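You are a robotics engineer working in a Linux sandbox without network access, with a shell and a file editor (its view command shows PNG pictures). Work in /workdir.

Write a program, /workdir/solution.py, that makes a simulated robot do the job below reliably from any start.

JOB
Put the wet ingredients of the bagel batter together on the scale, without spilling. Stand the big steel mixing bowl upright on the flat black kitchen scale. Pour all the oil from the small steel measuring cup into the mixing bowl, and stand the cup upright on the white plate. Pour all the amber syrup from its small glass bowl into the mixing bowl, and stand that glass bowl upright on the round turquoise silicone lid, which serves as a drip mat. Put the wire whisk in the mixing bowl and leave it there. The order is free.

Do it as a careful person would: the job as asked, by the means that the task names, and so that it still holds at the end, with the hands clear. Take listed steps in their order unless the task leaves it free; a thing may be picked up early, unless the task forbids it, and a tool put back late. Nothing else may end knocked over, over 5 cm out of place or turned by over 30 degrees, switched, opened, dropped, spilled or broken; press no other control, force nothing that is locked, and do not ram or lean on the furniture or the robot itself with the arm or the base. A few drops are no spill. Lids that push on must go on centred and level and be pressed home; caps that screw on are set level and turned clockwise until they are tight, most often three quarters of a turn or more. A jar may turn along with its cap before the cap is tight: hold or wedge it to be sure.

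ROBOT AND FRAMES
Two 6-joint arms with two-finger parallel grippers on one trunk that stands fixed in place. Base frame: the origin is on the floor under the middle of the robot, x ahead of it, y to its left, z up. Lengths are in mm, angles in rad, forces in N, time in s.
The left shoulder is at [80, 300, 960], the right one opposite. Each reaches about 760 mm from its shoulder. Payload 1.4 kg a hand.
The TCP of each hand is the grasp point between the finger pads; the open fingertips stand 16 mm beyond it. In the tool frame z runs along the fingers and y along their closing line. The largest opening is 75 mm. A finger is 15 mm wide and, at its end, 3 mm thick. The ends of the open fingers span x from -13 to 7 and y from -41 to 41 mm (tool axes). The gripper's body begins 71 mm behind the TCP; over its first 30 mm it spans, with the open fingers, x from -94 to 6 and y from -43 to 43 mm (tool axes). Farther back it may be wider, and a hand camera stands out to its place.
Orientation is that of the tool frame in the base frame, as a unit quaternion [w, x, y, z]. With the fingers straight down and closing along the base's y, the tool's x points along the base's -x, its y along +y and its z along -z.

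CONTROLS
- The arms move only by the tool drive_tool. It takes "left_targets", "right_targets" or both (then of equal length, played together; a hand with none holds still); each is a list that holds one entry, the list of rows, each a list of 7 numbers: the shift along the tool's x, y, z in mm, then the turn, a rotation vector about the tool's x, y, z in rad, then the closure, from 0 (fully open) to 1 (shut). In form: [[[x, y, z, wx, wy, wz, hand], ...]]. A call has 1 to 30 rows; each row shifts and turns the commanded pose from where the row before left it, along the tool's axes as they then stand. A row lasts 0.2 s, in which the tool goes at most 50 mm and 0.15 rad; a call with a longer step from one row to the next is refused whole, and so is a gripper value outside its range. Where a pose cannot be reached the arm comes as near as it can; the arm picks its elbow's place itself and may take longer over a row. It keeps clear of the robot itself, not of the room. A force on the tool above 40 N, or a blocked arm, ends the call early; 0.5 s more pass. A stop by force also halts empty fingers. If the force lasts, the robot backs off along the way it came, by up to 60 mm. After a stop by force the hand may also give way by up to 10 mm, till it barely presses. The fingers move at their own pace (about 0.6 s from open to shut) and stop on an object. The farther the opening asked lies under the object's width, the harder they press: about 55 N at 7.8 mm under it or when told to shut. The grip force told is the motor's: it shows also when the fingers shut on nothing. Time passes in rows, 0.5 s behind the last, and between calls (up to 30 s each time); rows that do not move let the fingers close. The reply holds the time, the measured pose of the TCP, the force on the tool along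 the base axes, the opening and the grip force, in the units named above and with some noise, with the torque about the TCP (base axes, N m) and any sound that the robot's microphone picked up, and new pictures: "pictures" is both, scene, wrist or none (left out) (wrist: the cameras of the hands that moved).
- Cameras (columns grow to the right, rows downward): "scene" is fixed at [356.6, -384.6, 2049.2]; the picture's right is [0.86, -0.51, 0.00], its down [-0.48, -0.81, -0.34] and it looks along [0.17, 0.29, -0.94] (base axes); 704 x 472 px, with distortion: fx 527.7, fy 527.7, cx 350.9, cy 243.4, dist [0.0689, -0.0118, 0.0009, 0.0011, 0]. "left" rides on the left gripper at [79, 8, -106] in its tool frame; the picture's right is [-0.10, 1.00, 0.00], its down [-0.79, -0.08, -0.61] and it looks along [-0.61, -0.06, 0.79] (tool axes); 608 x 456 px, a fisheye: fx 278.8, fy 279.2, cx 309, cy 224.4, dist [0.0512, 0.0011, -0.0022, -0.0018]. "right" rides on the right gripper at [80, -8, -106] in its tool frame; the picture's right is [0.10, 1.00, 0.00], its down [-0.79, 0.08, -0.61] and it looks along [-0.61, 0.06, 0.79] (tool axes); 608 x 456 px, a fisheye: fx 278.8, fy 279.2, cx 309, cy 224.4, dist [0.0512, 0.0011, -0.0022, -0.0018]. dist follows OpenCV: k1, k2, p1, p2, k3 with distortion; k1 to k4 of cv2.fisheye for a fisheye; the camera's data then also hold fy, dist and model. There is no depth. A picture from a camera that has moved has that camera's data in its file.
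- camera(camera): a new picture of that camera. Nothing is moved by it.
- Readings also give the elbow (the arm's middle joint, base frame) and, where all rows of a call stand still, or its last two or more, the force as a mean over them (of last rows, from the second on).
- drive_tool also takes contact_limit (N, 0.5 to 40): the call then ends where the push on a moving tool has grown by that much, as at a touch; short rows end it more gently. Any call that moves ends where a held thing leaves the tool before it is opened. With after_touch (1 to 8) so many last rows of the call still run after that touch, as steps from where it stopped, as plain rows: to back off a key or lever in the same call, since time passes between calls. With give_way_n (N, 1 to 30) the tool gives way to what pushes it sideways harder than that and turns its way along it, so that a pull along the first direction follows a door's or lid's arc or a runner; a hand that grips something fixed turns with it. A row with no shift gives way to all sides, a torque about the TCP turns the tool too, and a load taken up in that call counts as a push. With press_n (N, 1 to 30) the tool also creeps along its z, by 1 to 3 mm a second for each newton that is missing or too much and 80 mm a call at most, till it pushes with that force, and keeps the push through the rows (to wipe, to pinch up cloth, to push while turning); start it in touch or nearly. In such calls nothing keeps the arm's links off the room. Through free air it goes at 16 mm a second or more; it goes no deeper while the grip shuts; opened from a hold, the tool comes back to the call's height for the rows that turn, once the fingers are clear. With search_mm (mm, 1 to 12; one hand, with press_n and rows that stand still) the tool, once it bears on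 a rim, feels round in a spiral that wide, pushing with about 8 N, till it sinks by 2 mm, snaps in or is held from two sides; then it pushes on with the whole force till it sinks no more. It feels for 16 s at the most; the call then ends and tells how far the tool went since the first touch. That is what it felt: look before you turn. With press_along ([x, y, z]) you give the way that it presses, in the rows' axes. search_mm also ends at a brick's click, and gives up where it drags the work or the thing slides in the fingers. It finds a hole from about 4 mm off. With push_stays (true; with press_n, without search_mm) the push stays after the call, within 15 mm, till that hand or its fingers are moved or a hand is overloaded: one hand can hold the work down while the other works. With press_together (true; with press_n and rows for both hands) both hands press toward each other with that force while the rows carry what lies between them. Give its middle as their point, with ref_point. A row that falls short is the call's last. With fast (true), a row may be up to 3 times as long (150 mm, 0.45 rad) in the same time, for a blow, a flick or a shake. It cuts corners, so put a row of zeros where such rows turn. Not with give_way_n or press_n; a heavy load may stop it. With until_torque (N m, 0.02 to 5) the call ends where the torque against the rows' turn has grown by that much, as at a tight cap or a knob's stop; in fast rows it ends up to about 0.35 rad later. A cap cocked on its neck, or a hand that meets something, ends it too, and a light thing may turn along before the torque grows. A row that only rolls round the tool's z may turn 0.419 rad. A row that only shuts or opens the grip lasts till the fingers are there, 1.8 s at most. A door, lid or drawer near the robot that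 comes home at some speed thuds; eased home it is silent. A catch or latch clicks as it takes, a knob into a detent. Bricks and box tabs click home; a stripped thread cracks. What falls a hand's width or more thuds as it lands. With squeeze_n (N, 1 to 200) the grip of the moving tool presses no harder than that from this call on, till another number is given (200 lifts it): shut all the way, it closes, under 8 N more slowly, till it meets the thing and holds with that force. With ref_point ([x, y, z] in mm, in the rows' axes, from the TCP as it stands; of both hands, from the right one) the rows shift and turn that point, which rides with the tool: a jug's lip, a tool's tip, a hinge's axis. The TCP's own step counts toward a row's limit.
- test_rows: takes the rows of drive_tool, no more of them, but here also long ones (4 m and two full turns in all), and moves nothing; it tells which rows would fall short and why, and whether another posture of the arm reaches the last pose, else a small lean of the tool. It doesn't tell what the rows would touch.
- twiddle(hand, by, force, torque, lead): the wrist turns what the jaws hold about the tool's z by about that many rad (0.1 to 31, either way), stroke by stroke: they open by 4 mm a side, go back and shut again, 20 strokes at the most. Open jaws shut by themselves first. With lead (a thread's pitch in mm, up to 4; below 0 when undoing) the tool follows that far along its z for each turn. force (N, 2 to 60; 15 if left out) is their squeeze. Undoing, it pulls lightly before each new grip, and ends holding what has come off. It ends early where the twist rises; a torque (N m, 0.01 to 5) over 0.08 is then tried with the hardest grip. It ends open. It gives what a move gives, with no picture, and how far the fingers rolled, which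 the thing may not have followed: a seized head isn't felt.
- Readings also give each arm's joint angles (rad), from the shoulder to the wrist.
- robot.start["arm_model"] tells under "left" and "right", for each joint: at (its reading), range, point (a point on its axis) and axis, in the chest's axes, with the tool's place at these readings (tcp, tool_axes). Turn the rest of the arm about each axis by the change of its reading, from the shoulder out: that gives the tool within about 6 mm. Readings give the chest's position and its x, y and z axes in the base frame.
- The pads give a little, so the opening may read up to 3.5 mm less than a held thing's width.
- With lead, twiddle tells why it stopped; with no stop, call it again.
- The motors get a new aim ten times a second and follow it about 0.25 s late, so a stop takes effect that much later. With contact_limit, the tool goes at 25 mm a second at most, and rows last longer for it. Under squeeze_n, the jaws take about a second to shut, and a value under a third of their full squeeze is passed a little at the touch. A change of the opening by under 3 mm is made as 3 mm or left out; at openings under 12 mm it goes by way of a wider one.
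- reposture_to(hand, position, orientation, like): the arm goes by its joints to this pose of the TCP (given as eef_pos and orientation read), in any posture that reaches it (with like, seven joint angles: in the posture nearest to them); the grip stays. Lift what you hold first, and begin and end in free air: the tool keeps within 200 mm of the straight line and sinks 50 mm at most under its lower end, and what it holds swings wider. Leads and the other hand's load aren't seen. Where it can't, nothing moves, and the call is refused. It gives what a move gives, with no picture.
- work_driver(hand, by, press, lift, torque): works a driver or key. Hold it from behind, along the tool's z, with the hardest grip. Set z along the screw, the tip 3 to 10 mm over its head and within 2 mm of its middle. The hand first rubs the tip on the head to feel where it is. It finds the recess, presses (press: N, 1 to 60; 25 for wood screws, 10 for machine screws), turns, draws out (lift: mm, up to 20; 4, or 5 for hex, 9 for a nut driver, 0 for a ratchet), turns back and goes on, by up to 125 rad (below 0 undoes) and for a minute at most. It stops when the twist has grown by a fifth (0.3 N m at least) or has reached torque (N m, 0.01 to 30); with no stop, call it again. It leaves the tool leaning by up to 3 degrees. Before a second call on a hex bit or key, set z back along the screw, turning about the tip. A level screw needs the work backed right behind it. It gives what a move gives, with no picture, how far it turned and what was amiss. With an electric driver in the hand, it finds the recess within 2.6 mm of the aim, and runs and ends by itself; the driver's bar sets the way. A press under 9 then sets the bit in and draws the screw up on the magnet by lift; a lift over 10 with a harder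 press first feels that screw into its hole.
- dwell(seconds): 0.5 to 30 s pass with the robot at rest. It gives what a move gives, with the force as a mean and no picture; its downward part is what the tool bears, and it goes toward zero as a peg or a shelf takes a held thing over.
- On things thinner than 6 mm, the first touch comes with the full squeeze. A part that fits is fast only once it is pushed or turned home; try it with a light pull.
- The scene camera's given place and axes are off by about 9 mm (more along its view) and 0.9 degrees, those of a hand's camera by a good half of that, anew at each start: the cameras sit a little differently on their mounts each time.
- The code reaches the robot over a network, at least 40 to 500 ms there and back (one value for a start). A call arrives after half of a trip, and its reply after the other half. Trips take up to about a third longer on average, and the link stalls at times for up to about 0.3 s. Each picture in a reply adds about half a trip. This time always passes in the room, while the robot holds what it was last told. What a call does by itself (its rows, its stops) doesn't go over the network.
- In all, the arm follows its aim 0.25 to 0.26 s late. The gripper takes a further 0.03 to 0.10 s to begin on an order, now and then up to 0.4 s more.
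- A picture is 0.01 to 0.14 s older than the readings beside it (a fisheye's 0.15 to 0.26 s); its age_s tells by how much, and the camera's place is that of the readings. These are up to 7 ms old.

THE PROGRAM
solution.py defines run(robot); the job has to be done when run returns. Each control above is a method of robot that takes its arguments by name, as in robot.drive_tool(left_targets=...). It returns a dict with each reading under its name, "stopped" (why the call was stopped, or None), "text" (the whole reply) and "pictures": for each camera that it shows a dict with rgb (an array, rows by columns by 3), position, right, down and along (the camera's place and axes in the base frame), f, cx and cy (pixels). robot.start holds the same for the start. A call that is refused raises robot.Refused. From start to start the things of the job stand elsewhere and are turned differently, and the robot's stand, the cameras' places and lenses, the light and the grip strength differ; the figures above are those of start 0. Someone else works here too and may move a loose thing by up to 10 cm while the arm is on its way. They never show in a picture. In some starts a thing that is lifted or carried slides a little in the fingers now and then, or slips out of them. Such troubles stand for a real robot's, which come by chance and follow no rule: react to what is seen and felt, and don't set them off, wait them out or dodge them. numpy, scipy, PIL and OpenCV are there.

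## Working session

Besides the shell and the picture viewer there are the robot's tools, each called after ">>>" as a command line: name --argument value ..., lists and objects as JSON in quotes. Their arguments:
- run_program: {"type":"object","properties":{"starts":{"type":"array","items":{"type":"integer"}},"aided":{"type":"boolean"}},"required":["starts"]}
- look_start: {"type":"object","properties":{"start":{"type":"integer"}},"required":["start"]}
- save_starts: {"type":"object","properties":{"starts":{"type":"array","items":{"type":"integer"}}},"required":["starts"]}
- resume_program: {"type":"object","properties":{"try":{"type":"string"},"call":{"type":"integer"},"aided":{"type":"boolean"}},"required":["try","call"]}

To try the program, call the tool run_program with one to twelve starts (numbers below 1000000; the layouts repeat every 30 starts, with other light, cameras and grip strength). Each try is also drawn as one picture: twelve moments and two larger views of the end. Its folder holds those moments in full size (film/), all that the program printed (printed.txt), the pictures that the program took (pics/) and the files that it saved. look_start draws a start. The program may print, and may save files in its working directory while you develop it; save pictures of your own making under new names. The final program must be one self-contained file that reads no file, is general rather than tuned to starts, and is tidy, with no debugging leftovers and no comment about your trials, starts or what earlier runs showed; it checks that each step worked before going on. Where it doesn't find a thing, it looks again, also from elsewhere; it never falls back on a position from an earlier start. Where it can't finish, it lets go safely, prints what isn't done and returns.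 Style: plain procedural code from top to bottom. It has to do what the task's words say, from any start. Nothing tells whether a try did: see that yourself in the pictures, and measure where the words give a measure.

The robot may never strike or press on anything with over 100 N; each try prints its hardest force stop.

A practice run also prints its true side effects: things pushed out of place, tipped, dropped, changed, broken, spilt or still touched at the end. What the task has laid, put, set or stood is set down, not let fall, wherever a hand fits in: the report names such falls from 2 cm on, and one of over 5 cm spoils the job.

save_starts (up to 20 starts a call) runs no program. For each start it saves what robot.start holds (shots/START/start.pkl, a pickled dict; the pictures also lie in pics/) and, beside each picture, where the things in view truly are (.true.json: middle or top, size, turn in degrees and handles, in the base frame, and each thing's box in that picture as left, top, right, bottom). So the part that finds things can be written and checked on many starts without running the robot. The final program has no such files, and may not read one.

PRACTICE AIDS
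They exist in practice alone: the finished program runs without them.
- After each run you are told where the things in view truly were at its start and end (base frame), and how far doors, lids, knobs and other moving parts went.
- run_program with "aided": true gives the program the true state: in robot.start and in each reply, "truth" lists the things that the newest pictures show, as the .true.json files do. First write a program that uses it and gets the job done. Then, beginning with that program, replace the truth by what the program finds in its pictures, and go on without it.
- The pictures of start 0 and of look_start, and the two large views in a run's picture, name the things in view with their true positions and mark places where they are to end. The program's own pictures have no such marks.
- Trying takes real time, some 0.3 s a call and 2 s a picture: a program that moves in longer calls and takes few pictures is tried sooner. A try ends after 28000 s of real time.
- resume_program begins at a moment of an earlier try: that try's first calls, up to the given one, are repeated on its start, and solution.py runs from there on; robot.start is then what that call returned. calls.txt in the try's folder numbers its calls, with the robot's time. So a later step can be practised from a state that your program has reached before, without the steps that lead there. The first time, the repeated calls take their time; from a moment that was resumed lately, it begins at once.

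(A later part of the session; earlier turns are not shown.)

```bash
cd /workdir; cat src/a_kin.py src/b_geo.py
```

```text
"""Stand the mixing bowl on the scale, pour syrup and oil into it and lay the whisk in it.

The scene camera finds the things, and a hand's camera corrects their places before each grip.
Every vessel is pinched by its wall. Lengths are in mm, angles in rad.
"""
import itertools

import cv2
import numpy as np
from scipy.spatial.transform import Rotation

DEG = np.pi / 180
UP = np.array([0.0, 0.0, 1.0])
FLAT = np.array([1.0, 1.0, 0.0])


class Setback(Exception):
    """A step did not work as planned."""


# ---------------------------------------------------------------- small mathematics
# Most functions take whole arrays of vectors, poses or joint angles at once.


def turn(vector):
    """Rotation matrices of rotation vectors."""
    vector = np.array(vector, float)
    return Rotation.from_rotvec(vector.reshape(-1, 3)).as_matrix().reshape(vector.shape + (3,))


def turn_of(matrix):
    """Rotation vectors of rotation matrices."""
    return Rotation.from_matrix(np.array(matrix).reshape(-1, 3, 3)).as_rotvec().reshape(matrix.shape[:-1])


def about(axis, angle):
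    return turn(np.multiply.outer(angle, np.eye(3)[axis]))


def apply(matrix, vector):
    return (matrix @ np.asarray(vector, float)[..., None])[..., 0]


def inverse(matrix):
    return np.swapaxes(matrix, -1, -2)


def norm(vector):
    return np.sqrt(np.einsum("...i,...i", vector, vector))


def unit(vector):
    return vector / (norm(vector)[..., None] + 1e-9)


def level(angle):
    """Horizontal unit vectors with these headings."""
    return np.stack([np.cos(angle), np.sin(angle), np.zeros_like(angle)], -1)


def heading_of(vector):
    return np.arctan2(vector[..., 1], vector[..., 0])


def tilt_of(axes):
    return np.arccos(np.clip(axes[..., 2, 2], -1, 1))


def short_of(value, wanted):
    return np.maximum(wanted - value, 0)


def grid(*values):
    """All combinations of the values, as one array for each."""
    return np.array(list(itertools.product(*values)), float).T


def search(cost, guess, spread, rounds=10, count=160):
    """The parameters of least cost and that cost, by breeding the best samples with ever less noise."""
    random = np.random.default_rng(0)
    best, spread = np.array(guess, float, ndmin=2), np.array(spread, float)
    for share in np.geomspace(1, 0.04, rounds):
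        one, two, three = best[random.integers(len(best), size=(3, count))]
        bred = one + random.random((count, 1))**2 * (two - three) + share * spread * random.standard_normal(one.shape)
        tried = np.vstack([best, bred])
        costs = cost(tried)
        best = tried[np.argsort(costs)[:count // 8]]
    return best[0], costs.min()


# ---------------------------------------------------------------- kinematics
# An arm is a dict. Its "skew" and "sag" tell how the hand truly lies against its readings.

BASES = {"left": np.array([60.0, 300, 960]), "right": np.array([60.0, -300, 960])}
UPPER_ARM, FOREARM, WRIST_LINK = 264.0, 252.25, 74.0
WRIST_TO_TCP = np.array([44.0, 0.0, 166.3])
LINK_TO_TOOL = np.array([[0.0, 0, 1], [0, 1, 0], [-1, 0, 0]])
ELBOW_ZERO = 1.811
JOINT_LOW = np.array([-2.583, -1.536, ELBOW_ZERO - np.pi / 2, -1.536, 0.035, -2.059])
JOINT_HIGH = np.array([3.019, 2.059, 3.054, 1.536, 3.107, 2.059])
JOINT_SPARE = np.array([0.01, 0.01, 0.22, 0.01, 0.01, 0.01])
LONGEST_SPAN = 511.0  # of shoulder to forearm's end; a straighter arm reads forces that are not there
SHOULDER = np.eye(6)[1]


def arm_chain(arm, q):
    """Shoulder, elbow, forearm's end, wrist, wrist link's axes, TCP and tool axes, as read."""
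    side, q = arm["side"], np.moveaxis(q, -1, 0)
    plane = about(2, side * q[0])
    shoulder = arm["base"] + 20 * plane[..., 0]
    elbow = shoulder + UPPER_ARM * (plane @ about(1, q[1] - np.pi / 2))[..., 0]
    end = elbow + FOREARM * (plane @ about(1, q[1] + q[2] - ELBOW_ZERO))[..., 0]
    link = plane @ about(1, q[1] + q[2] + q[3] - np.pi / 2)
    wrist = end + WRIST_LINK * link[..., 0]
    axes = link @ about(2, side * (np.pi / 2 - q[4])) @ about(0, side * q[5]) @ LINK_TO_TOOL
    return shoulder, elbow, end, wrist, link, wrist + axes @ WRIST_TO_TCP, axes


def tool_pose(arm, q):
    """Where the hand truly is at these joint angles: TCP and tool axes."""
    position, axes = arm_chain(arm, q)[5:]
    return position - arm["sag"] * UP, axes @ arm["skew"]


def solve_arm(arm, position, axes):
    """Joint angles for tool poses, and the slack left to the arm's limits (mm or degrees)."""
    side, axes = arm["side"], axes @ arm["skew"].T
    wrist = position + arm["sag"] * UP - axes @ WRIST_TO_TCP - arm["base"]
    heading = heading_of(wrist)
    m = about(2, -heading) @ axes @ LINK_TO_TOOL.T
    yaw = np.arcsin(np.clip(m[..., 1, 0], -1, 1))
    pitch = np.arctan2(-m[..., 2, 0], m[..., 0, 0])
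    roll = np.arctan2(-m[..., 1, 2], m[..., 1, 1])
    out = norm(wrist[..., :2]) - 20 - WRIST_LINK * np.cos(pitch)
    up = wrist[..., 2] + WRIST_LINK * np.sin(pitch)
    span = np.hypot(out, up)
    bend = np.arccos((np.clip(span, 100, LONGEST_SPAN)**2 - UPPER_ARM**2 - FOREARM**2) / (2 * UPPER_ARM * FOREARM))
    upper = np.arctan2(-up, out) - np.arctan2(FOREARM * np.sin(bend), UPPER_ARM + FOREARM * np.cos(bend))
    q = np.stack([side * heading, upper + np.pi / 2, bend + ELBOW_ZERO - np.pi / 2,
                  pitch - upper - bend + np.pi / 2 - ELBOW_ZERO, np.pi / 2 - side * yaw, side * roll], -1)
    to_limits = np.delete(np.minimum(q - JOINT_LOW, JOINT_HIGH - q), 2, -1).min(-1) / DEG
    return q, np.minimum.reduce([LONGEST_SPAN + 1 - span, span - 170, to_limits, 75 - np.abs(yaw) / DEG])


def raised(arm, q, height):
    """Joint angles with the hand higher by a turn of the shoulder alone, which is the truest move."""
    reach = norm((arm_chain(arm, q)[5] - arm["base"]) * FLAT) - 20
    return q - np.multiply.outer(height / np.maximum(reach, 200), SHOULDER)


# ---------------------------------------------------------------- shapes and clearance
# A thing is a pose (at, axes): the middle of its underside, or for the whisk that of its axis.
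# x runs toward the cup's handle, the whisk's wires and the scale's far end.

COUNTER, COUNTER_EDGE, BACK_ROW = 910.0, 380.0, 865.0
HEIGHT = {"bowl": 125.0, "cup": 52.0, "glass": 50.0, "lid": 20.0, "plate": 20.0, "scale": 18.0, "whisk": 0.0, "spot": 0.0}
RADIUS = {"bowl": 129.0, "cup": 39.0, "glass": 42.0, "lid": 57.0, "plate": 99.0, "scale": 139.0, "spot": 0.0}
SEAT = {"scale": np.array([18.0, 0, 18]), "lid": np.array([0.0, 0, 20]), "plate": np.array([0.0, 0, 8])}
TARGET = {"bowl": "scale", "glass": "lid", "cup": "plate", "whisk": "bowl"}
LEEWAY = {"bowl": 25.0, "glass": 19.0, "cup": 45.0, "spot": 50.0}
DRAIN_TIME = {"glass": 22.0, "cup": 8.0}
PROFILE = {
    "bowl": np.array([[0, 6], [54.5, 6], [76, 21], [99, 46], [113, 76], [120, 121], [127, 122.0]]),
    "cup": np.array([[0, 2], [34, 2], [35.5, 46], [37, 50.0]]),
    "glass": np.array([[0, 2], [20, 2], [32, 15], [37.5, 30], [39.8, 48.0]]),
}
SCALE_HALF = np.array([110.0, 85.0])
CUP_HANDLE = np.array([[x, 0, 50, 9.0] for x in range(48, 121, 12)])
WHISK_BALLS = np.array([[x, 0, 0, 10.0] for x in range(-134, -13, 15)]
                       + [[5, 0, 0, 9], [25, 0, 0, 13], [52, 0, 0, 20], [85, 0, 0, 26], [117, 0, 0, 27]])
WHISK_HANDLE, WHISK_GRIP, WHISK_BALLOON = np.array([[-76, 0, 0], [-106, 0, 0], [117, 0, 0.0]])
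WHISK_HEIGHT, WHISK_SLOPE, WHISK_LEAN = 19.3, 3.7 * DEG, 35 * DEG
SMALL_RING, LARGE_RING = (level(np.arange(0, 360, step) * DEG) for step in (45, 20))


def shell_balls(name):
    """Balls (x, y, z, radius) that cover a thing, in its own frame."""
    if name == "whisk":
        return WHISK_BALLS
    ring = LARGE_RING if name == "bowl" else SMALL_RING
    balls = np.vstack([np.c_[ring * r + UP * z, np.full(len(ring), 2)] for r, z in PROFILE[name][[1, -3, -1]]])
    return np.vstack([balls, CUP_HANDLE]) if name == "cup" else balls


def finger_balls(opening):
    back = np.array([0, 8, 16, 26, 38, 52.0])
    low, high, thick = 5 + 0.1 * back, -2 - 0.75 * back, np.interp(back, [0, 12, 52], [3, 4.5, 14])
    edges = [np.c_[x, y + 0 * back, 16 - back, 0 * back] for x, y in ((low, 0), (low, thick), (high, 0))]
    one = np.vstack(edges + [[[0, 16, -58, 15], [-30, 10, -58, 15], [-62, 10, -62, 13]]]) + [0, opening / 2, 0, 0]
    return np.vstack([one, one * [1, -1, 1, 1]])


def hand_balls(arm):
    """The gripper's body, the wrist's barrel, the camera's stalk and the camera, in the tool frame."""
    body = [[x, y, -80, 18] for x in (-10, -44, -78) for y in (-28, 28)]
    barrel = [[-44, 0, z, 32] for z in (-112, -145, -180)]
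    y = -8.0 * arm["side"]
    return np.array(body + barrel + [[10, y, -128, 7], [35, y, -124, 7], [58, y, -120, 7], [86, y, -115, 16 + arm["berth"]]])


def placed(balls, position, axes):
    """Balls of a frame in the base frame: middles (poses x balls x 3) and radii."""
    return position[..., None, :] + balls[:, :3] @ inverse(axes), balls[:, 3]


def arm_balls(arm, q):
    """Balls that cover an arm up to its fingers: ten on the upper arm and forearm first, the camera last."""
    shoulder, elbow, end, wrist, link = arm_chain(arm, q)[:5]
    along = unit(end - elbow)
    root = elbow + 14 * along + 58 * np.cross(along, link[..., 1])
    links = [shoulder + (elbow - shoulder) * t for t in (0.5, 0.75)] + [elbow]
    links += [root + (end - root) * t for t in np.linspace(0, 1, 7)] + [wrist + 65 * link[..., 2]]
    hand, radii = placed(hand_balls(arm), *tool_pose(arm, q))
    return np.concatenate([np.stack(links, -2), hand], -2), np.r_[36, 36, 42, [32] * 6, 36, 40, radii]


def box_distance(outside):
    """Signed distance to a box, from how far a point lies beyond each pair of its sides."""
    return norm(np.maximum(outside, 0)) + np.minimum(outside.max(-1), 0)


def distance_to(name, local):
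    """Distance to a thing from points in its own frame."""
    if name == "whisk":
        return (norm(local[..., None, :] - WHISK_BALLS[::2, :3]) - WHISK_BALLS[::2, 3] - 3).min(-1)
    above = np.abs(local[..., 2:] - HEIGHT[name] / 2) - HEIGHT[name] / 2
    radial = norm(local[..., :2])[..., None]
    if name == "scale":
        return box_distance(np.concatenate([np.abs(local[..., :2]) - SCALE_HALF - 11, above], -1))
    if name not in PROFILE:
        return box_distance(np.concatenate([radial - RADIUS[name], above], -1))
    start, step = PROFILE[name][:-1], np.diff(PROFILE[name], axis=0)
    offset = np.concatenate([radial, local[..., 2:]], -1)[..., None, :] - start
    share = np.clip((offset * step).sum(-1) / (step**2).sum(-1), 0, 1)
    distance = norm(offset - share[..., None] * step).min(-1) - 2
    if name == "cup":
        return np.minimum(distance, box_distance(np.abs(local - [82, 0, 50]) - [45, 10, 2]))
    return distance


def gap(middles, radii, things, counter=True):
    """Least room between the balls and the things, the counter and what stands at its back."""
    room = np.full(middles.shape[:-1], 200.0)
    if counter:
        room = box_distance(np.stack([COUNTER_EDGE - middles[..., 0], middles[..., 2] - COUNTER], -1))
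        room = np.minimum(room, box_distance(middles[..., ::2] * [-1, 1] + [BACK_ROW, -COUNTER - 130]))
    for name, (at, axes) in things.items():
        near = norm(middles - at - UP * HEIGHT[name] / 2) - radii < (140 if name == "glass" else 220)
        room[near] = np.minimum(room[near], distance_to(name, (middles[near] - at) @ axes))
    return (room - radii).min(-1)


def without(things, *names):
    return {name: pose for name, pose in things.items() if name not in names}


def standing(things, name, pose):
    """The upright pose at the height of what it stands on there: its target or the counter."""
    place = pose[0] * FLAT + COUNTER * UP
    if name in PROFILE and TARGET[name] in things:
        at, axes = things[TARGET[name]]
        place[..., 2] += SEAT[TARGET[name]][2] * (distance_to(TARGET[name], (place - at) @ axes + UP) < 0)
    return place, about(2, heading_of(pose[1][:, 0]))


def on_target(pose):
    return pose[0][2] > COUNTER + 4


def seat_of(things, name):
    """The middle of a vessel's target, or the spot where the mixing bowl has to wait."""
    if name == "bowl" and "spot" in things:
        return things["spot"][0]
    at, axes = things[TARGET[name]]
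    return at + axes @ SEAT[TARGET[name]]


def in_place(things, name):
    """Whether a vessel stands on its seat, or the whisk leans in the mixing bowl."""
    if name not in things or TARGET[name] not in things:
        return False
    if name == "whisk":
        return norm(things[name][0] - things["bowl"][0] - 100 * UP) < 90
    return norm((things[name][0] - seat_of(things, name)) * FLAT) < LEEWAY["spot" if name == "bowl" and "spot" in things else name]


def room_around(arm, q, things, front=None):
    """Room around the arm and the balls in `front` (tool frame), and between camera and forearm."""
    middles, radii = arm_balls(arm, q)
    own = (norm(middles[..., :10, :] - middles[..., -1:, :]) - radii[:10] - radii[-1]).min(-1)
    room = np.minimum(gap(middles, radii, things), own - 10)
    return room if front is None else np.minimum(room, gap(*placed(front, *tool_pose(arm, q)), things))


def strain(arm, pose, things, front=None, margin=25, rises=0):
    """Joint angles for tool poses, and a cost for coming near the arm's limits or the things, there or higher up."""
    q, slack = solve_arm(arm, *pose)
    room = room_around(arm, np.stack([raised(arm, q, rise) for rise in np.ravel(rises)]), things, front).min(0)
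    return q, 6 * short_of(slack, 1.5) + 0.3 * short_of(slack, 10) + 4 * short_of(room, 6) + 0.5 * short_of(room, margin)


# A hold is the pose of a held thing in the tool frame.


def hold_of(tool, thing):
    return apply(inverse(tool[1]), thing[0] - tool[0]), inverse(tool[1]) @ thing[1]


def thing_pose(hold, tool):
    return tool[0] + apply(tool[1], hold[0]), tool[1] @ hold[1]


def holding_pose(hold, at, axes):
    """Tool poses that bring the held thing to these poses."""
    tool_axes = axes @ inverse(hold[1])
    return at - apply(tool_axes, hold[0]), tool_axes


def front_balls(arm):
    """The fingers and what they hold."""
    if arm["holds"] is None:
        return finger_balls(arm["opening"])
    return np.vstack([finger_balls(12), np.column_stack(placed(shell_balls(arm["holds"]), *arm["hold"]))])
```

```bash
cd /workdir; cat src/c_move.py
```

```text
# ---------------------------------------------------------------- motion
# bot holds the robot, its last readings, the arms and the things. An arm's "aim" is its command.

FULL_OPENING = 75.0
PARKED = np.array([-0.75, -0.45, 1.45, 1.1, np.pi / 2, 0])
LEVERS = np.array([550, 550, 400, 240, 180, 120.0])
USUAL_SAG = 2.0
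LOAD_SAG = {None: 0, "bowl": 38, "glass": 8, "cup": 8, "whisk": 6}


def joints(bot, arm):
    return np.delete(bot["readings"][arm["name"] + "_joint angles"], 2)


def hand_pose(bot, arm):
    return tool_pose(arm, joints(bot, arm))


def grip_width(bot, arm):
    return bot["readings"][arm["name"] + "_grip_width"]


def is_full(bot, name):
    return name in DRAIN_TIME and name not in bot["emptied"]


def anchor(bot, arm, q):
    """Command these joint angles outright, so that the rows which follow start from a known pose."""
    arm["aim"] = q
    position, axes = arm_chain(arm, q)[5:]
    x, y, z, w = Rotation.from_matrix(axes).as_quat()
    bot["readings"] = bot["robot"].reposture_to(hand=arm["name"], position=position.tolist(), orientation=[w, x, y, z],
                                                like=np.insert(q, 2, 0).tolist())


def drive(bot, arm, path, **options):
    """Command these joint angles, one set a row."""
    for first in range(0, len(path), 30):
        part = np.vstack([arm["aim"], path[first:first + 30]])
        positions, axes = arm_chain(arm, part)[5:]
        back = inverse(axes[:-1])
        closure = np.full(len(back), 1 - arm["opening"] / FULL_OPENING)
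        rows = np.c_[apply(back, np.diff(positions, axis=0)), turn_of(back @ axes[1:]), closure]
        bot["readings"] = bot["robot"].drive_tool(**{arm["name"] + "_targets": [rows.tolist()]}, **options)
        arm["aim"] = part[-1]
        stopped, (position, reached) = bot["readings"]["stopped"], arm_chain(arm, joints(bot, arm))[5:]
        astray = norm(position - positions[-1]) > 70 or norm(turn_of(reached.T @ axes[-1])) > 20 * DEG
        if stopped or astray:
            anchor(bot, arm, joints(bot, arm))
            raise Setback(f"the {arm['name']} arm: {stopped or 'it did not get through'}")


def follow(bot, arm, stops, speed=1.0):
    """Run through these joint angles, starting and ending softly; speed 1 peaks at 200 mm/s."""
    stops = np.vstack([arm["aim"], np.clip(stops, JOINT_LOW + JOINT_SPARE, JOINT_HIGH - JOINT_SPARE)])
    fine = np.vstack([stops[:1]] + [np.linspace(a, b, 20)[1:] for a, b in zip(stops, stops[1:])])
    positions, axes = arm_chain(arm, fine)[5:]
    steps = np.maximum(norm(np.diff(positions, axis=0)) / 40, norm(turn_of(inverse(axes[:-1]) @ axes[1:])) / 0.12)
    length = np.r_[0, np.cumsum(steps + 1e-6)] / speed
    count = int(length[-1] + min(length[-1], 3)) + 1
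    pace = np.minimum(np.minimum(np.arange(1, count + 1), np.arange(count, 0, -1)), 4)
    marks = np.r_[np.cumsum(pace) / pace.sum(), 1] * length[-1]
    drive(bot, arm, np.stack([np.interp(marks, length, joint) for joint in fine.T], -1))


def set_opening(bot, arm, opening, rows=4, **options):
    arm["opening"] = opening
    drive(bot, arm, np.tile(arm["aim"], (rows, 1)), **options)


def settle(bot, arm, goal, within=2.0, tries=9):
    """Move the command on, past the joints' friction, until the soft arm reads the goal."""
    wanted, before = tool_pose(arm, goal), None
    for _ in range(tries):
        now = joints(bot, arm)
        position, axes = tool_pose(arm, now)
        if norm(position - wanted[0]) < within and norm(turn_of(axes.T @ wanted[1])) < 1.5 * DEG:
            return
        step = goal - now
        if before is not None:
            stuck = (np.abs(now - before) < 0.3 * np.abs(step)) & (np.abs(step) * LEVERS > 1)
            step += stuck * np.sign(step) * 2 / LEVERS
        before = now
        follow(bot, arm, goal + np.clip(arm["aim"] + step - goal, -0.1, 0.1), 0.4)


def lower(bot, arm, height, push=12):
    """Turn the shoulder until the TCP is down at this height, or bears on something."""
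    sinking, stalled = False, 0
    for _ in range(24):
        before = hand_pose(bot, arm)[0][2]
        if before < height + 1 or stalled > (push if sinking else push + 30):
            return
        step = min(max(before - height - 8, 4), 25, before - height + 1)
        follow(bot, arm, raised(arm, arm["aim"], -step), 0.3)
        sunk = before - hand_pose(bot, arm)[0][2]
        sinking = sinking or sunk > 0.6 * step
        stalled = 0 if sunk > 0.6 * step else stalled + step - sunk


def via_points(arm, q):
    """Joint angles above, beside and behind a posture, with the hand as level as it is there."""
    position, axes = tool_pose(arm, q)
    up, back, aside = grid([25, 55, 100, 160, 230], [0, 50, 120, 220], [-0.15, 0, 0.15])
    inward = unit((arm["base"] - position) * FLAT)
    points, slack = solve_arm(arm, position + np.outer(up, UP) + np.outer(back, inward), axes)
    points[:, 0] += aside
    return np.vstack([points[slack > 2], raised(arm, q, np.array([30, 60, 120, 200])), np.r_[q[0], PARKED[1:]]])


def find_route(bot, arm, start, goal, margin=28):
    """Stops on a short way to the goal that keeps the margin, or as much room as its two ends have."""
    front, things, ends = front_balls(arm), bot["things"], np.array([start, goal])
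    end_places, end_axes = tool_pose(arm, ends)
    end_room = room_around(arm, ends, things, front)

    def legs(a, b):
        q = np.linspace(*np.broadcast_arrays(a, b), 18, axis=-2)
        positions, axes = tool_pose(arm, q)
        room = room_around(arm, q, things, front)
        wanted = np.minimum(margin, (end_room + 0.25 * norm(positions[..., None, :] - end_places)).min(-1))
        lack = short_of(room, wanted - 2) + 10 * short_of(room, np.minimum(wanted - 4, 6))
        if is_full(bot, arm["holds"]):
            lack += 5 * short_of(max(tilt_of(end_axes @ arm["hold"][1]).max(), 19 * DEG), tilt_of(axes @ arm["hold"][1])) / DEG
        return norm((b - a) * LEVERS) + 40 * lack.max(-1), lack.max(-1)

    if legs(start, goal)[1] == 0:
        return [goal]
    leaving, arriving = (np.vstack([q, via_points(arm, q)]) for q in ends)
    (out_cost, out_lack), (in_cost, in_lack) = legs(start, leaving), legs(arriving, goal)
    least = out_cost[:, None] + in_cost + norm((leaving[:, None] - arriving) * LEVERS)
    order = np.argsort(least, axis=None)
    best = (np.inf,)
    for batch in np.array_split(order[:900], 12):
        i, j = np.unravel_index(batch, least.shape)
        if least[i[0], j[0]] > best[0]:
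            break
        cost, lack = legs(leaving[i], arriving[j])
        cost, lack = cost + out_cost[i] + in_cost[j], np.maximum.reduce([lack, out_lack[i], in_lack[j]])
        k = cost.argmin()
        best = min(best, (cost[k], lack[k], i[k], j[k]))
    if best[1] > 45:
        raise Setback(f"no free way for the {arm['name']} arm")
    return [leaving[best[2]], arriving[best[3]], goal]


def travel(bot, arm, goal):
    route = np.array(find_route(bot, arm, joints(bot, arm), goal))
    follow(bot, arm, raised(arm, route, LOAD_SAG[arm["holds"]]), 0.5 if arm["holds"] else 1.0)


def park(bot, arm):
    """Take the arm up and aside. How its hand truly lies has to be found anew after that."""
    travel(bot, arm, PARKED)
    anchor(bot, arm, PARKED)
    arm["skew"], arm["sag"] = np.eye(3), USUAL_SAG
```

```bash
cd /workdir; cat src/d_cam.py
```

```text
# ---------------------------------------------------------------- pictures and outlines
# A view is a picture's dict with "axes" (right, down and along as columns) and "lab" added.

RIM = {"bowl": (124.8, 124.0, 4.2, 1.2), "cup": (37.2, 50.6, 1.8, 1.4), "glass": (40.3, 48.5, 1.7, 1.5),
       "lid": (53.0, 16.0, 4.0, 4.0), "plate": (97.0, 18.0, 2.5, 2.0)}  # radius, height, half width, half depth
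FLANK = {"bowl": np.array([[76, 19], [100, 45], [114, 75], [120.5, 110]]),
         "cup": np.array([[35.0, 4], [36.2, 46]]),
         "glass": np.array([[23, 2], [31, 10], [36, 19], [39, 29], [40.5, 43]])}
ARC = 6  # points in a piece of outline


def view_of(picture):
    axes = np.array([picture["right"], picture["down"], picture["along"]], float).T
    lab = cv2.cvtColor(cv2.GaussianBlur(np.asarray(picture["rgb"], np.float32) / 255, (0, 0), 0.6), cv2.COLOR_RGB2Lab)
    shown = np.pad(np.ones(np.subtract(lab.shape[:2], 6), np.float32), 3)
    return dict(picture, position=np.array(picture["position"], float), axes=turn(turn_of(axes)), lab=lab, shown=shown)


def scene_view(bot):
    """A new picture of the scene camera, with the arms marked as not shown."""
    view = view_of(bot["robot"].camera(camera="scene")["pictures"]["scene"])
    view["position"] += bot["scene shift"]
    for arm in bot["arms"]:
        fingers = placed(finger_balls(grip_width(bot, arm)), *hand_pose(bot, arm))
        for middles, radii in (arm_balls(arm, joints(bot, arm)), fingers):
            sizes = (radii + 14) * view["f"] / norm(middles - view["position"])
            for spot, size in zip(pixels(view, middles), sizes):
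                cv2.circle(view["shown"], (int(spot[0]), int(spot[1])), int(size), 0, -1)
    return view


def hand_view(bot, arm):
    """A new picture of a hand's camera at rest, placed where that camera truly is."""
    set_opening(bot, arm, arm["opening"], 1, pictures="wrist")
    view, tool = view_of(bot["readings"]["pictures"][arm["name"]]), hand_pose(bot, arm)
    at, axes = hold_of(arm_chain(arm, joints(bot, arm))[5:], (view["position"], view["axes"]))
    view["position"], view["axes"] = thing_pose((at + arm["mount"], axes), tool)
    hide_fingers(view, tool, grip_width(bot, arm))
    return view


def hide_fingers(view, tool, width):
    finger = np.array([[4, 0, 16], [4, 4, 16], [5, 6, 4], [9, 13, -28], [9, 22, -45], [-40, 0, -36], [-80, 0, -60.0]])
    body = grid([-90, 6], [-45, 45], [-100, -50]).T
    for corners in ((finger + [0, width / 2, 0]) * [1, -1, 1], finger + [0, width / 2, 0], body):
        cv2.fillConvexPoly(view["shown"], cv2.convexHull(np.int32(pixels(view, tool[0] + corners @ tool[1].T))), 0)


def pixels(view, points):
    """Where points of the base frame show in the picture."""
    x, y, z = np.moveaxis((points - view["position"]) @ view["axes"], -1, 0)
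    k = view["dist"]
    if view["model"] == "fisheye":
        radial = np.hypot(x, y) + 1e-9
        angle = np.arctan2(radial, z)
        scale = angle * np.polyval([*k[3::-1], 1], angle**2) / radial
        u, v = x * scale, y * scale
    else:
        x, y = x / z, y / z
        square = x * x + y * y
        scale = np.polyval([k[4], k[1], k[0], 1], np.minimum(square, 2)) + 2 * (k[2] * y + k[3] * x)
        u, v = x * scale + k[3] * square, y * scale + k[2] * square
    return np.stack([view["cx"] + view["f"] * u, view["cy"] + view["fy"] * v], -1)


def read_at(image, spots):
    """The image's values at pixel places; zero outside of it."""
    flat = np.nan_to_num(spots.reshape(-1, 2), nan=-9).astype(np.float32)
    padded = np.pad(flat, ((0, -len(flat) % 512), (0, 0))).reshape(-1, 512, 2)
    values = cv2.remap(image, padded, None, cv2.INTER_LINEAR)
    return values.reshape((-1,) + image.shape[2:])[:len(flat)].reshape(spots.shape[:-1] + image.shape[2:])


def straight_arcs(corners, pieces):
    """Arcs along the line between two corners (... x 2 x 3)."""
    share = np.linspace(0, 1, pieces * ARC).reshape(pieces, ARC, 1)
    return corners[..., None, :1, :] * (1 - share) + corners[..., None, 1:, :] * share


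def outline(name, eye):
    """Arcs of a thing's outline in its own frame, for each eye (eyes x arcs x points x 3); NaN where hidden."""
    if name == "scale":
        sides = np.array([[[-98, 84, 16], [98, 84, 16]], [[109, -73, 16], [109, 73, 16.0]]])
        return straight_arcs(np.vstack([sides, sides * [-1, -1, 1]]), 3).reshape(1, -1, ARC, 3)
    radius, height, width, depth = RIM[name]
    facing, eyes = heading_of(eye)[:, None, None], eye[:, None, None]
    beside = name != "glass" and eye[0, 2] < 1.3 * height
    sweep = np.arccos(min(radius / norm(eye[0, :2]), 0.9)) if beside else np.pi
    outward = level(facing + sweep * np.linspace(-1, 1, 12 * ARC, endpoint=False).reshape(12, ARC))
    rim = radius * outward + height * UP
    aside = unit(np.cross(np.cross(UP, outward), rim - eyes))
    reach = aside * [width, width, depth]
    aside = reach * [width, width, depth] / norm(reach)[..., None] + aside * short_of(norm(reach), norm(rim - eyes) / 480)[..., None]
    if name not in FLANK or eye[0, 2] > 600:
        return np.concatenate([rim - aside] + [rim + aside] * (name in FLANK), 1)

    def past_rim(points):
        """How far from the middle the lines of sight cross the rim's plane."""
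        share = (height - points[..., 2:]) / np.maximum(eyes[..., 2:] - points[..., 2:], 1)
        return norm((points + share * (eyes - points)) * FLAT)[..., None]

    z = np.linspace(FLANK[name][0, 1], FLANK[name][-1, 1], 3 * ARC)
    r = np.interp(z, FLANK[name][:, 1], FLANK[name][:, 0])
    graze = (r - np.gradient(r, z) * (z - eye[:, 2:])) / norm(eye[:, :2])[:, None]
    graze = np.arccos(np.where(np.abs(graze) < 1, graze, np.nan))
    flanks = np.concatenate([r[:, None] * level(facing[:, 0] + side * graze) + z[:, None] * UP for side in (1, -1)], 1)
    flanks = flanks.reshape(-1, 6, ARC, 3)
    arcs = [rim - aside, rim + aside, np.where(past_rim(flanks) > radius, flanks, np.nan)]
    if name == "bowl" and not beside:
        floor = 54.5 * outward + 9 * UP
        arcs.append(np.where(past_rim(floor) < radius - width, floor, np.nan))
    return np.concatenate(arcs, 1)


def slopes_of(view, blur):
    """How steeply the colour changes to the right and downward, with slow changes of the light taken out."""
    band = cv2.GaussianBlur(view["lab"], (0, 0), blur) - 0.6 * cv2.GaussianBlur(view["lab"], (0, 0), 2 * blur + 1.5)
    band *= np.float32([1.3, 1.95, 1.95]) * np.float32(blur + 1)
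    return [cv2.Sobel(band, cv2.CV_32F, *order, scale=1 / 8) for order in ((1, 0), (0, 1))]


def in_picture(view, spots):
    return (read_at(view["shown"], spots) > 0.99).all(-1)


def edge_strength(view, slopes, arcs):
    """How clearly and evenly the picture changes across each arc, from 0 to 1."""
    spots = pixels(view, arcs)
    tangent = unit(np.gradient(spots, axis=-2)).astype(np.float32)
    across, down = (read_at(slope, spots) for slope in slopes)
    over = across * tangent[..., 1:] - down * tangent[..., :1]
    along = across * tangent[..., :1] + down * tangent[..., 1:]
    signal = norm(over.mean(-2))
    noise = np.sqrt((over.var(-2) + (along**2).mean(-2)).sum(-1))
    return np.where(in_picture(view, spots), signal / (signal + noise + 3), 0.2)


def fit_pose(view, name, guess, spread, pivot=None):
    """The pose that fits a thing's outline best near a guess, and how well it does (0 to 1).

    The spread tells how far it may be shifted along the guess's axes (mm), and turned about
    these axes through the pivot (degrees).
    """
    spread, pivot = np.array(spread, float) * [1, 1, 1, DEG, DEG, DEG], guess[0] if pivot is None else pivot

    def pose(x):
        swing = turn(x[..., 3:] * spread[3:] @ guess[1].T)
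        return pivot + apply(swing, guess[0] - pivot) + x[..., :3] * spread[:3] @ guess[1].T, swing @ guess[1]

    def arcs(x):
        at, axes = pose(x)
        return outline(name, apply(inverse(axes), view["position"] - at)) @ inverse(axes)[:, None] + at[:, None, None]

    def fitted(start, blur, share, count):
        slopes = slopes_of(view, blur)
        return search(lambda x: 0.006 * (x**2).sum(-1) - edge_strength(view, slopes, arcs(x)).mean(-1),
                      start, share * (spread > 0), 12, count)

    stages = [(blur, 1.0, 700) for blur in (2.5, 1.6, 1.0)] if view["model"] == "fisheye" else [(1.0, 1.0, 100)]
    best = min((fitted(fitted(np.zeros(6), *stage)[0], 0.7, 0.3, 200) for stage in stages), key=lambda fit: fit[1])[0]
    shown = in_picture(view, pixels(view, arcs(best[None])))
    strength = edge_strength(view, slopes_of(view, 0.7), arcs(best[None]))
    return pose(best), strength[shown].sum() / max(shown.sum(), 0.4 * shown.size)


def fit_handle(view, guess, leeway):
    """The whisk's pose, most likely within the leeway of a guess, and how well it fits: its handle shows streaks, stone does not."""
    cells = np.stack(np.meshgrid(np.arange(-190, 190, 1.5), np.arange(-130, 130, 1.5), [0.0], indexing="ij"), -1)[:, :, 0]
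    best = guess, 0
    for yaw in np.arange(-24, 25, 2) * DEG:
        axes = about(2, yaw) @ guess[1]
        points = guess[0] + guess[1] @ WHISK_HANDLE + cells @ axes.T
        spots = pixels(view, points + 5 * UP)
        free = cv2.erode(np.float32(read_at(view["shown"], spots) > 0.99), np.ones((7, 5)))
        light = np.log(read_at(view["lab"], spots)[..., 0] + 10)
        along, across = (cv2.blur(np.abs(cv2.Sobel(light, -1, *order)), (3, 5)) for order in ((0, 1), (1, 0)))
        streak = free * (across - along) / (across + along + 0.1)
        strip = cv2.blur(streak, (7, 73))
        beside = np.maximum(np.roll(strip, 13, 1), np.roll(strip, -13, 1)).clip(0)
        behind = np.roll(cv2.blur(streak, (11, 13)), 47, 0)
        score = cv2.blur(streak + 0.28 * (1 - free), (11, 73)) - 0.5 * beside - 0.2 * behind - 0.15 * (norm(cells) > 1.5 * leeway)
        score *= points[..., 0] > COUNTER_EDGE + 15
        if score.max() > best[1]:
            best = (points.reshape(-1, 3)[score.argmax()] - axes @ WHISK_HANDLE, axes), score.max()
    return best


def calibrate_mount(bot, arm):
    """Find from the open fingers in its picture how far a hand's camera sits off its given place."""
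    back = np.linspace(1, 44, 3 * ARC).reshape(3, ARC)
    outer = np.stack([4 + 0.1 * back, np.interp(back, [0, 12, 44], [3.95, 5.1, 11.2]), 16 - back], -1)
    inner = np.stack([0.5 - 0.75 * back, 0 * back - 0.7, 16 - back], -1)
    best = 0
    for posture in (PARKED, PARKED - [0, 0, 0, 0.5, 0, 0], PARKED + [0.7, 0, 0, 0, 0, 0]):
        follow(bot, arm, posture)
        view, (position, axes) = hand_view(bot, arm), hand_pose(bot, arm)
        view["shown"][3:-3, 3:-3] = 1
        finger = np.vstack([outer, inner]) + [0, grip_width(bot, arm) / 2, 0]
        edges, slopes = np.vstack([finger, finger * [1, -1, 1]]), slopes_of(view, 1.0)
        shift, cost = search(lambda x: -edge_strength(view, slopes, position + (edges + x[:, None, None]) @ axes.T).mean(-1),
                             np.zeros(3), np.full(3, 6), 12, 400)
        if -cost > best:
            best, arm["mount"] = -cost, arm["mount"] - shift
        if best > 0.65:
            break
    follow(bot, arm, PARKED)
```

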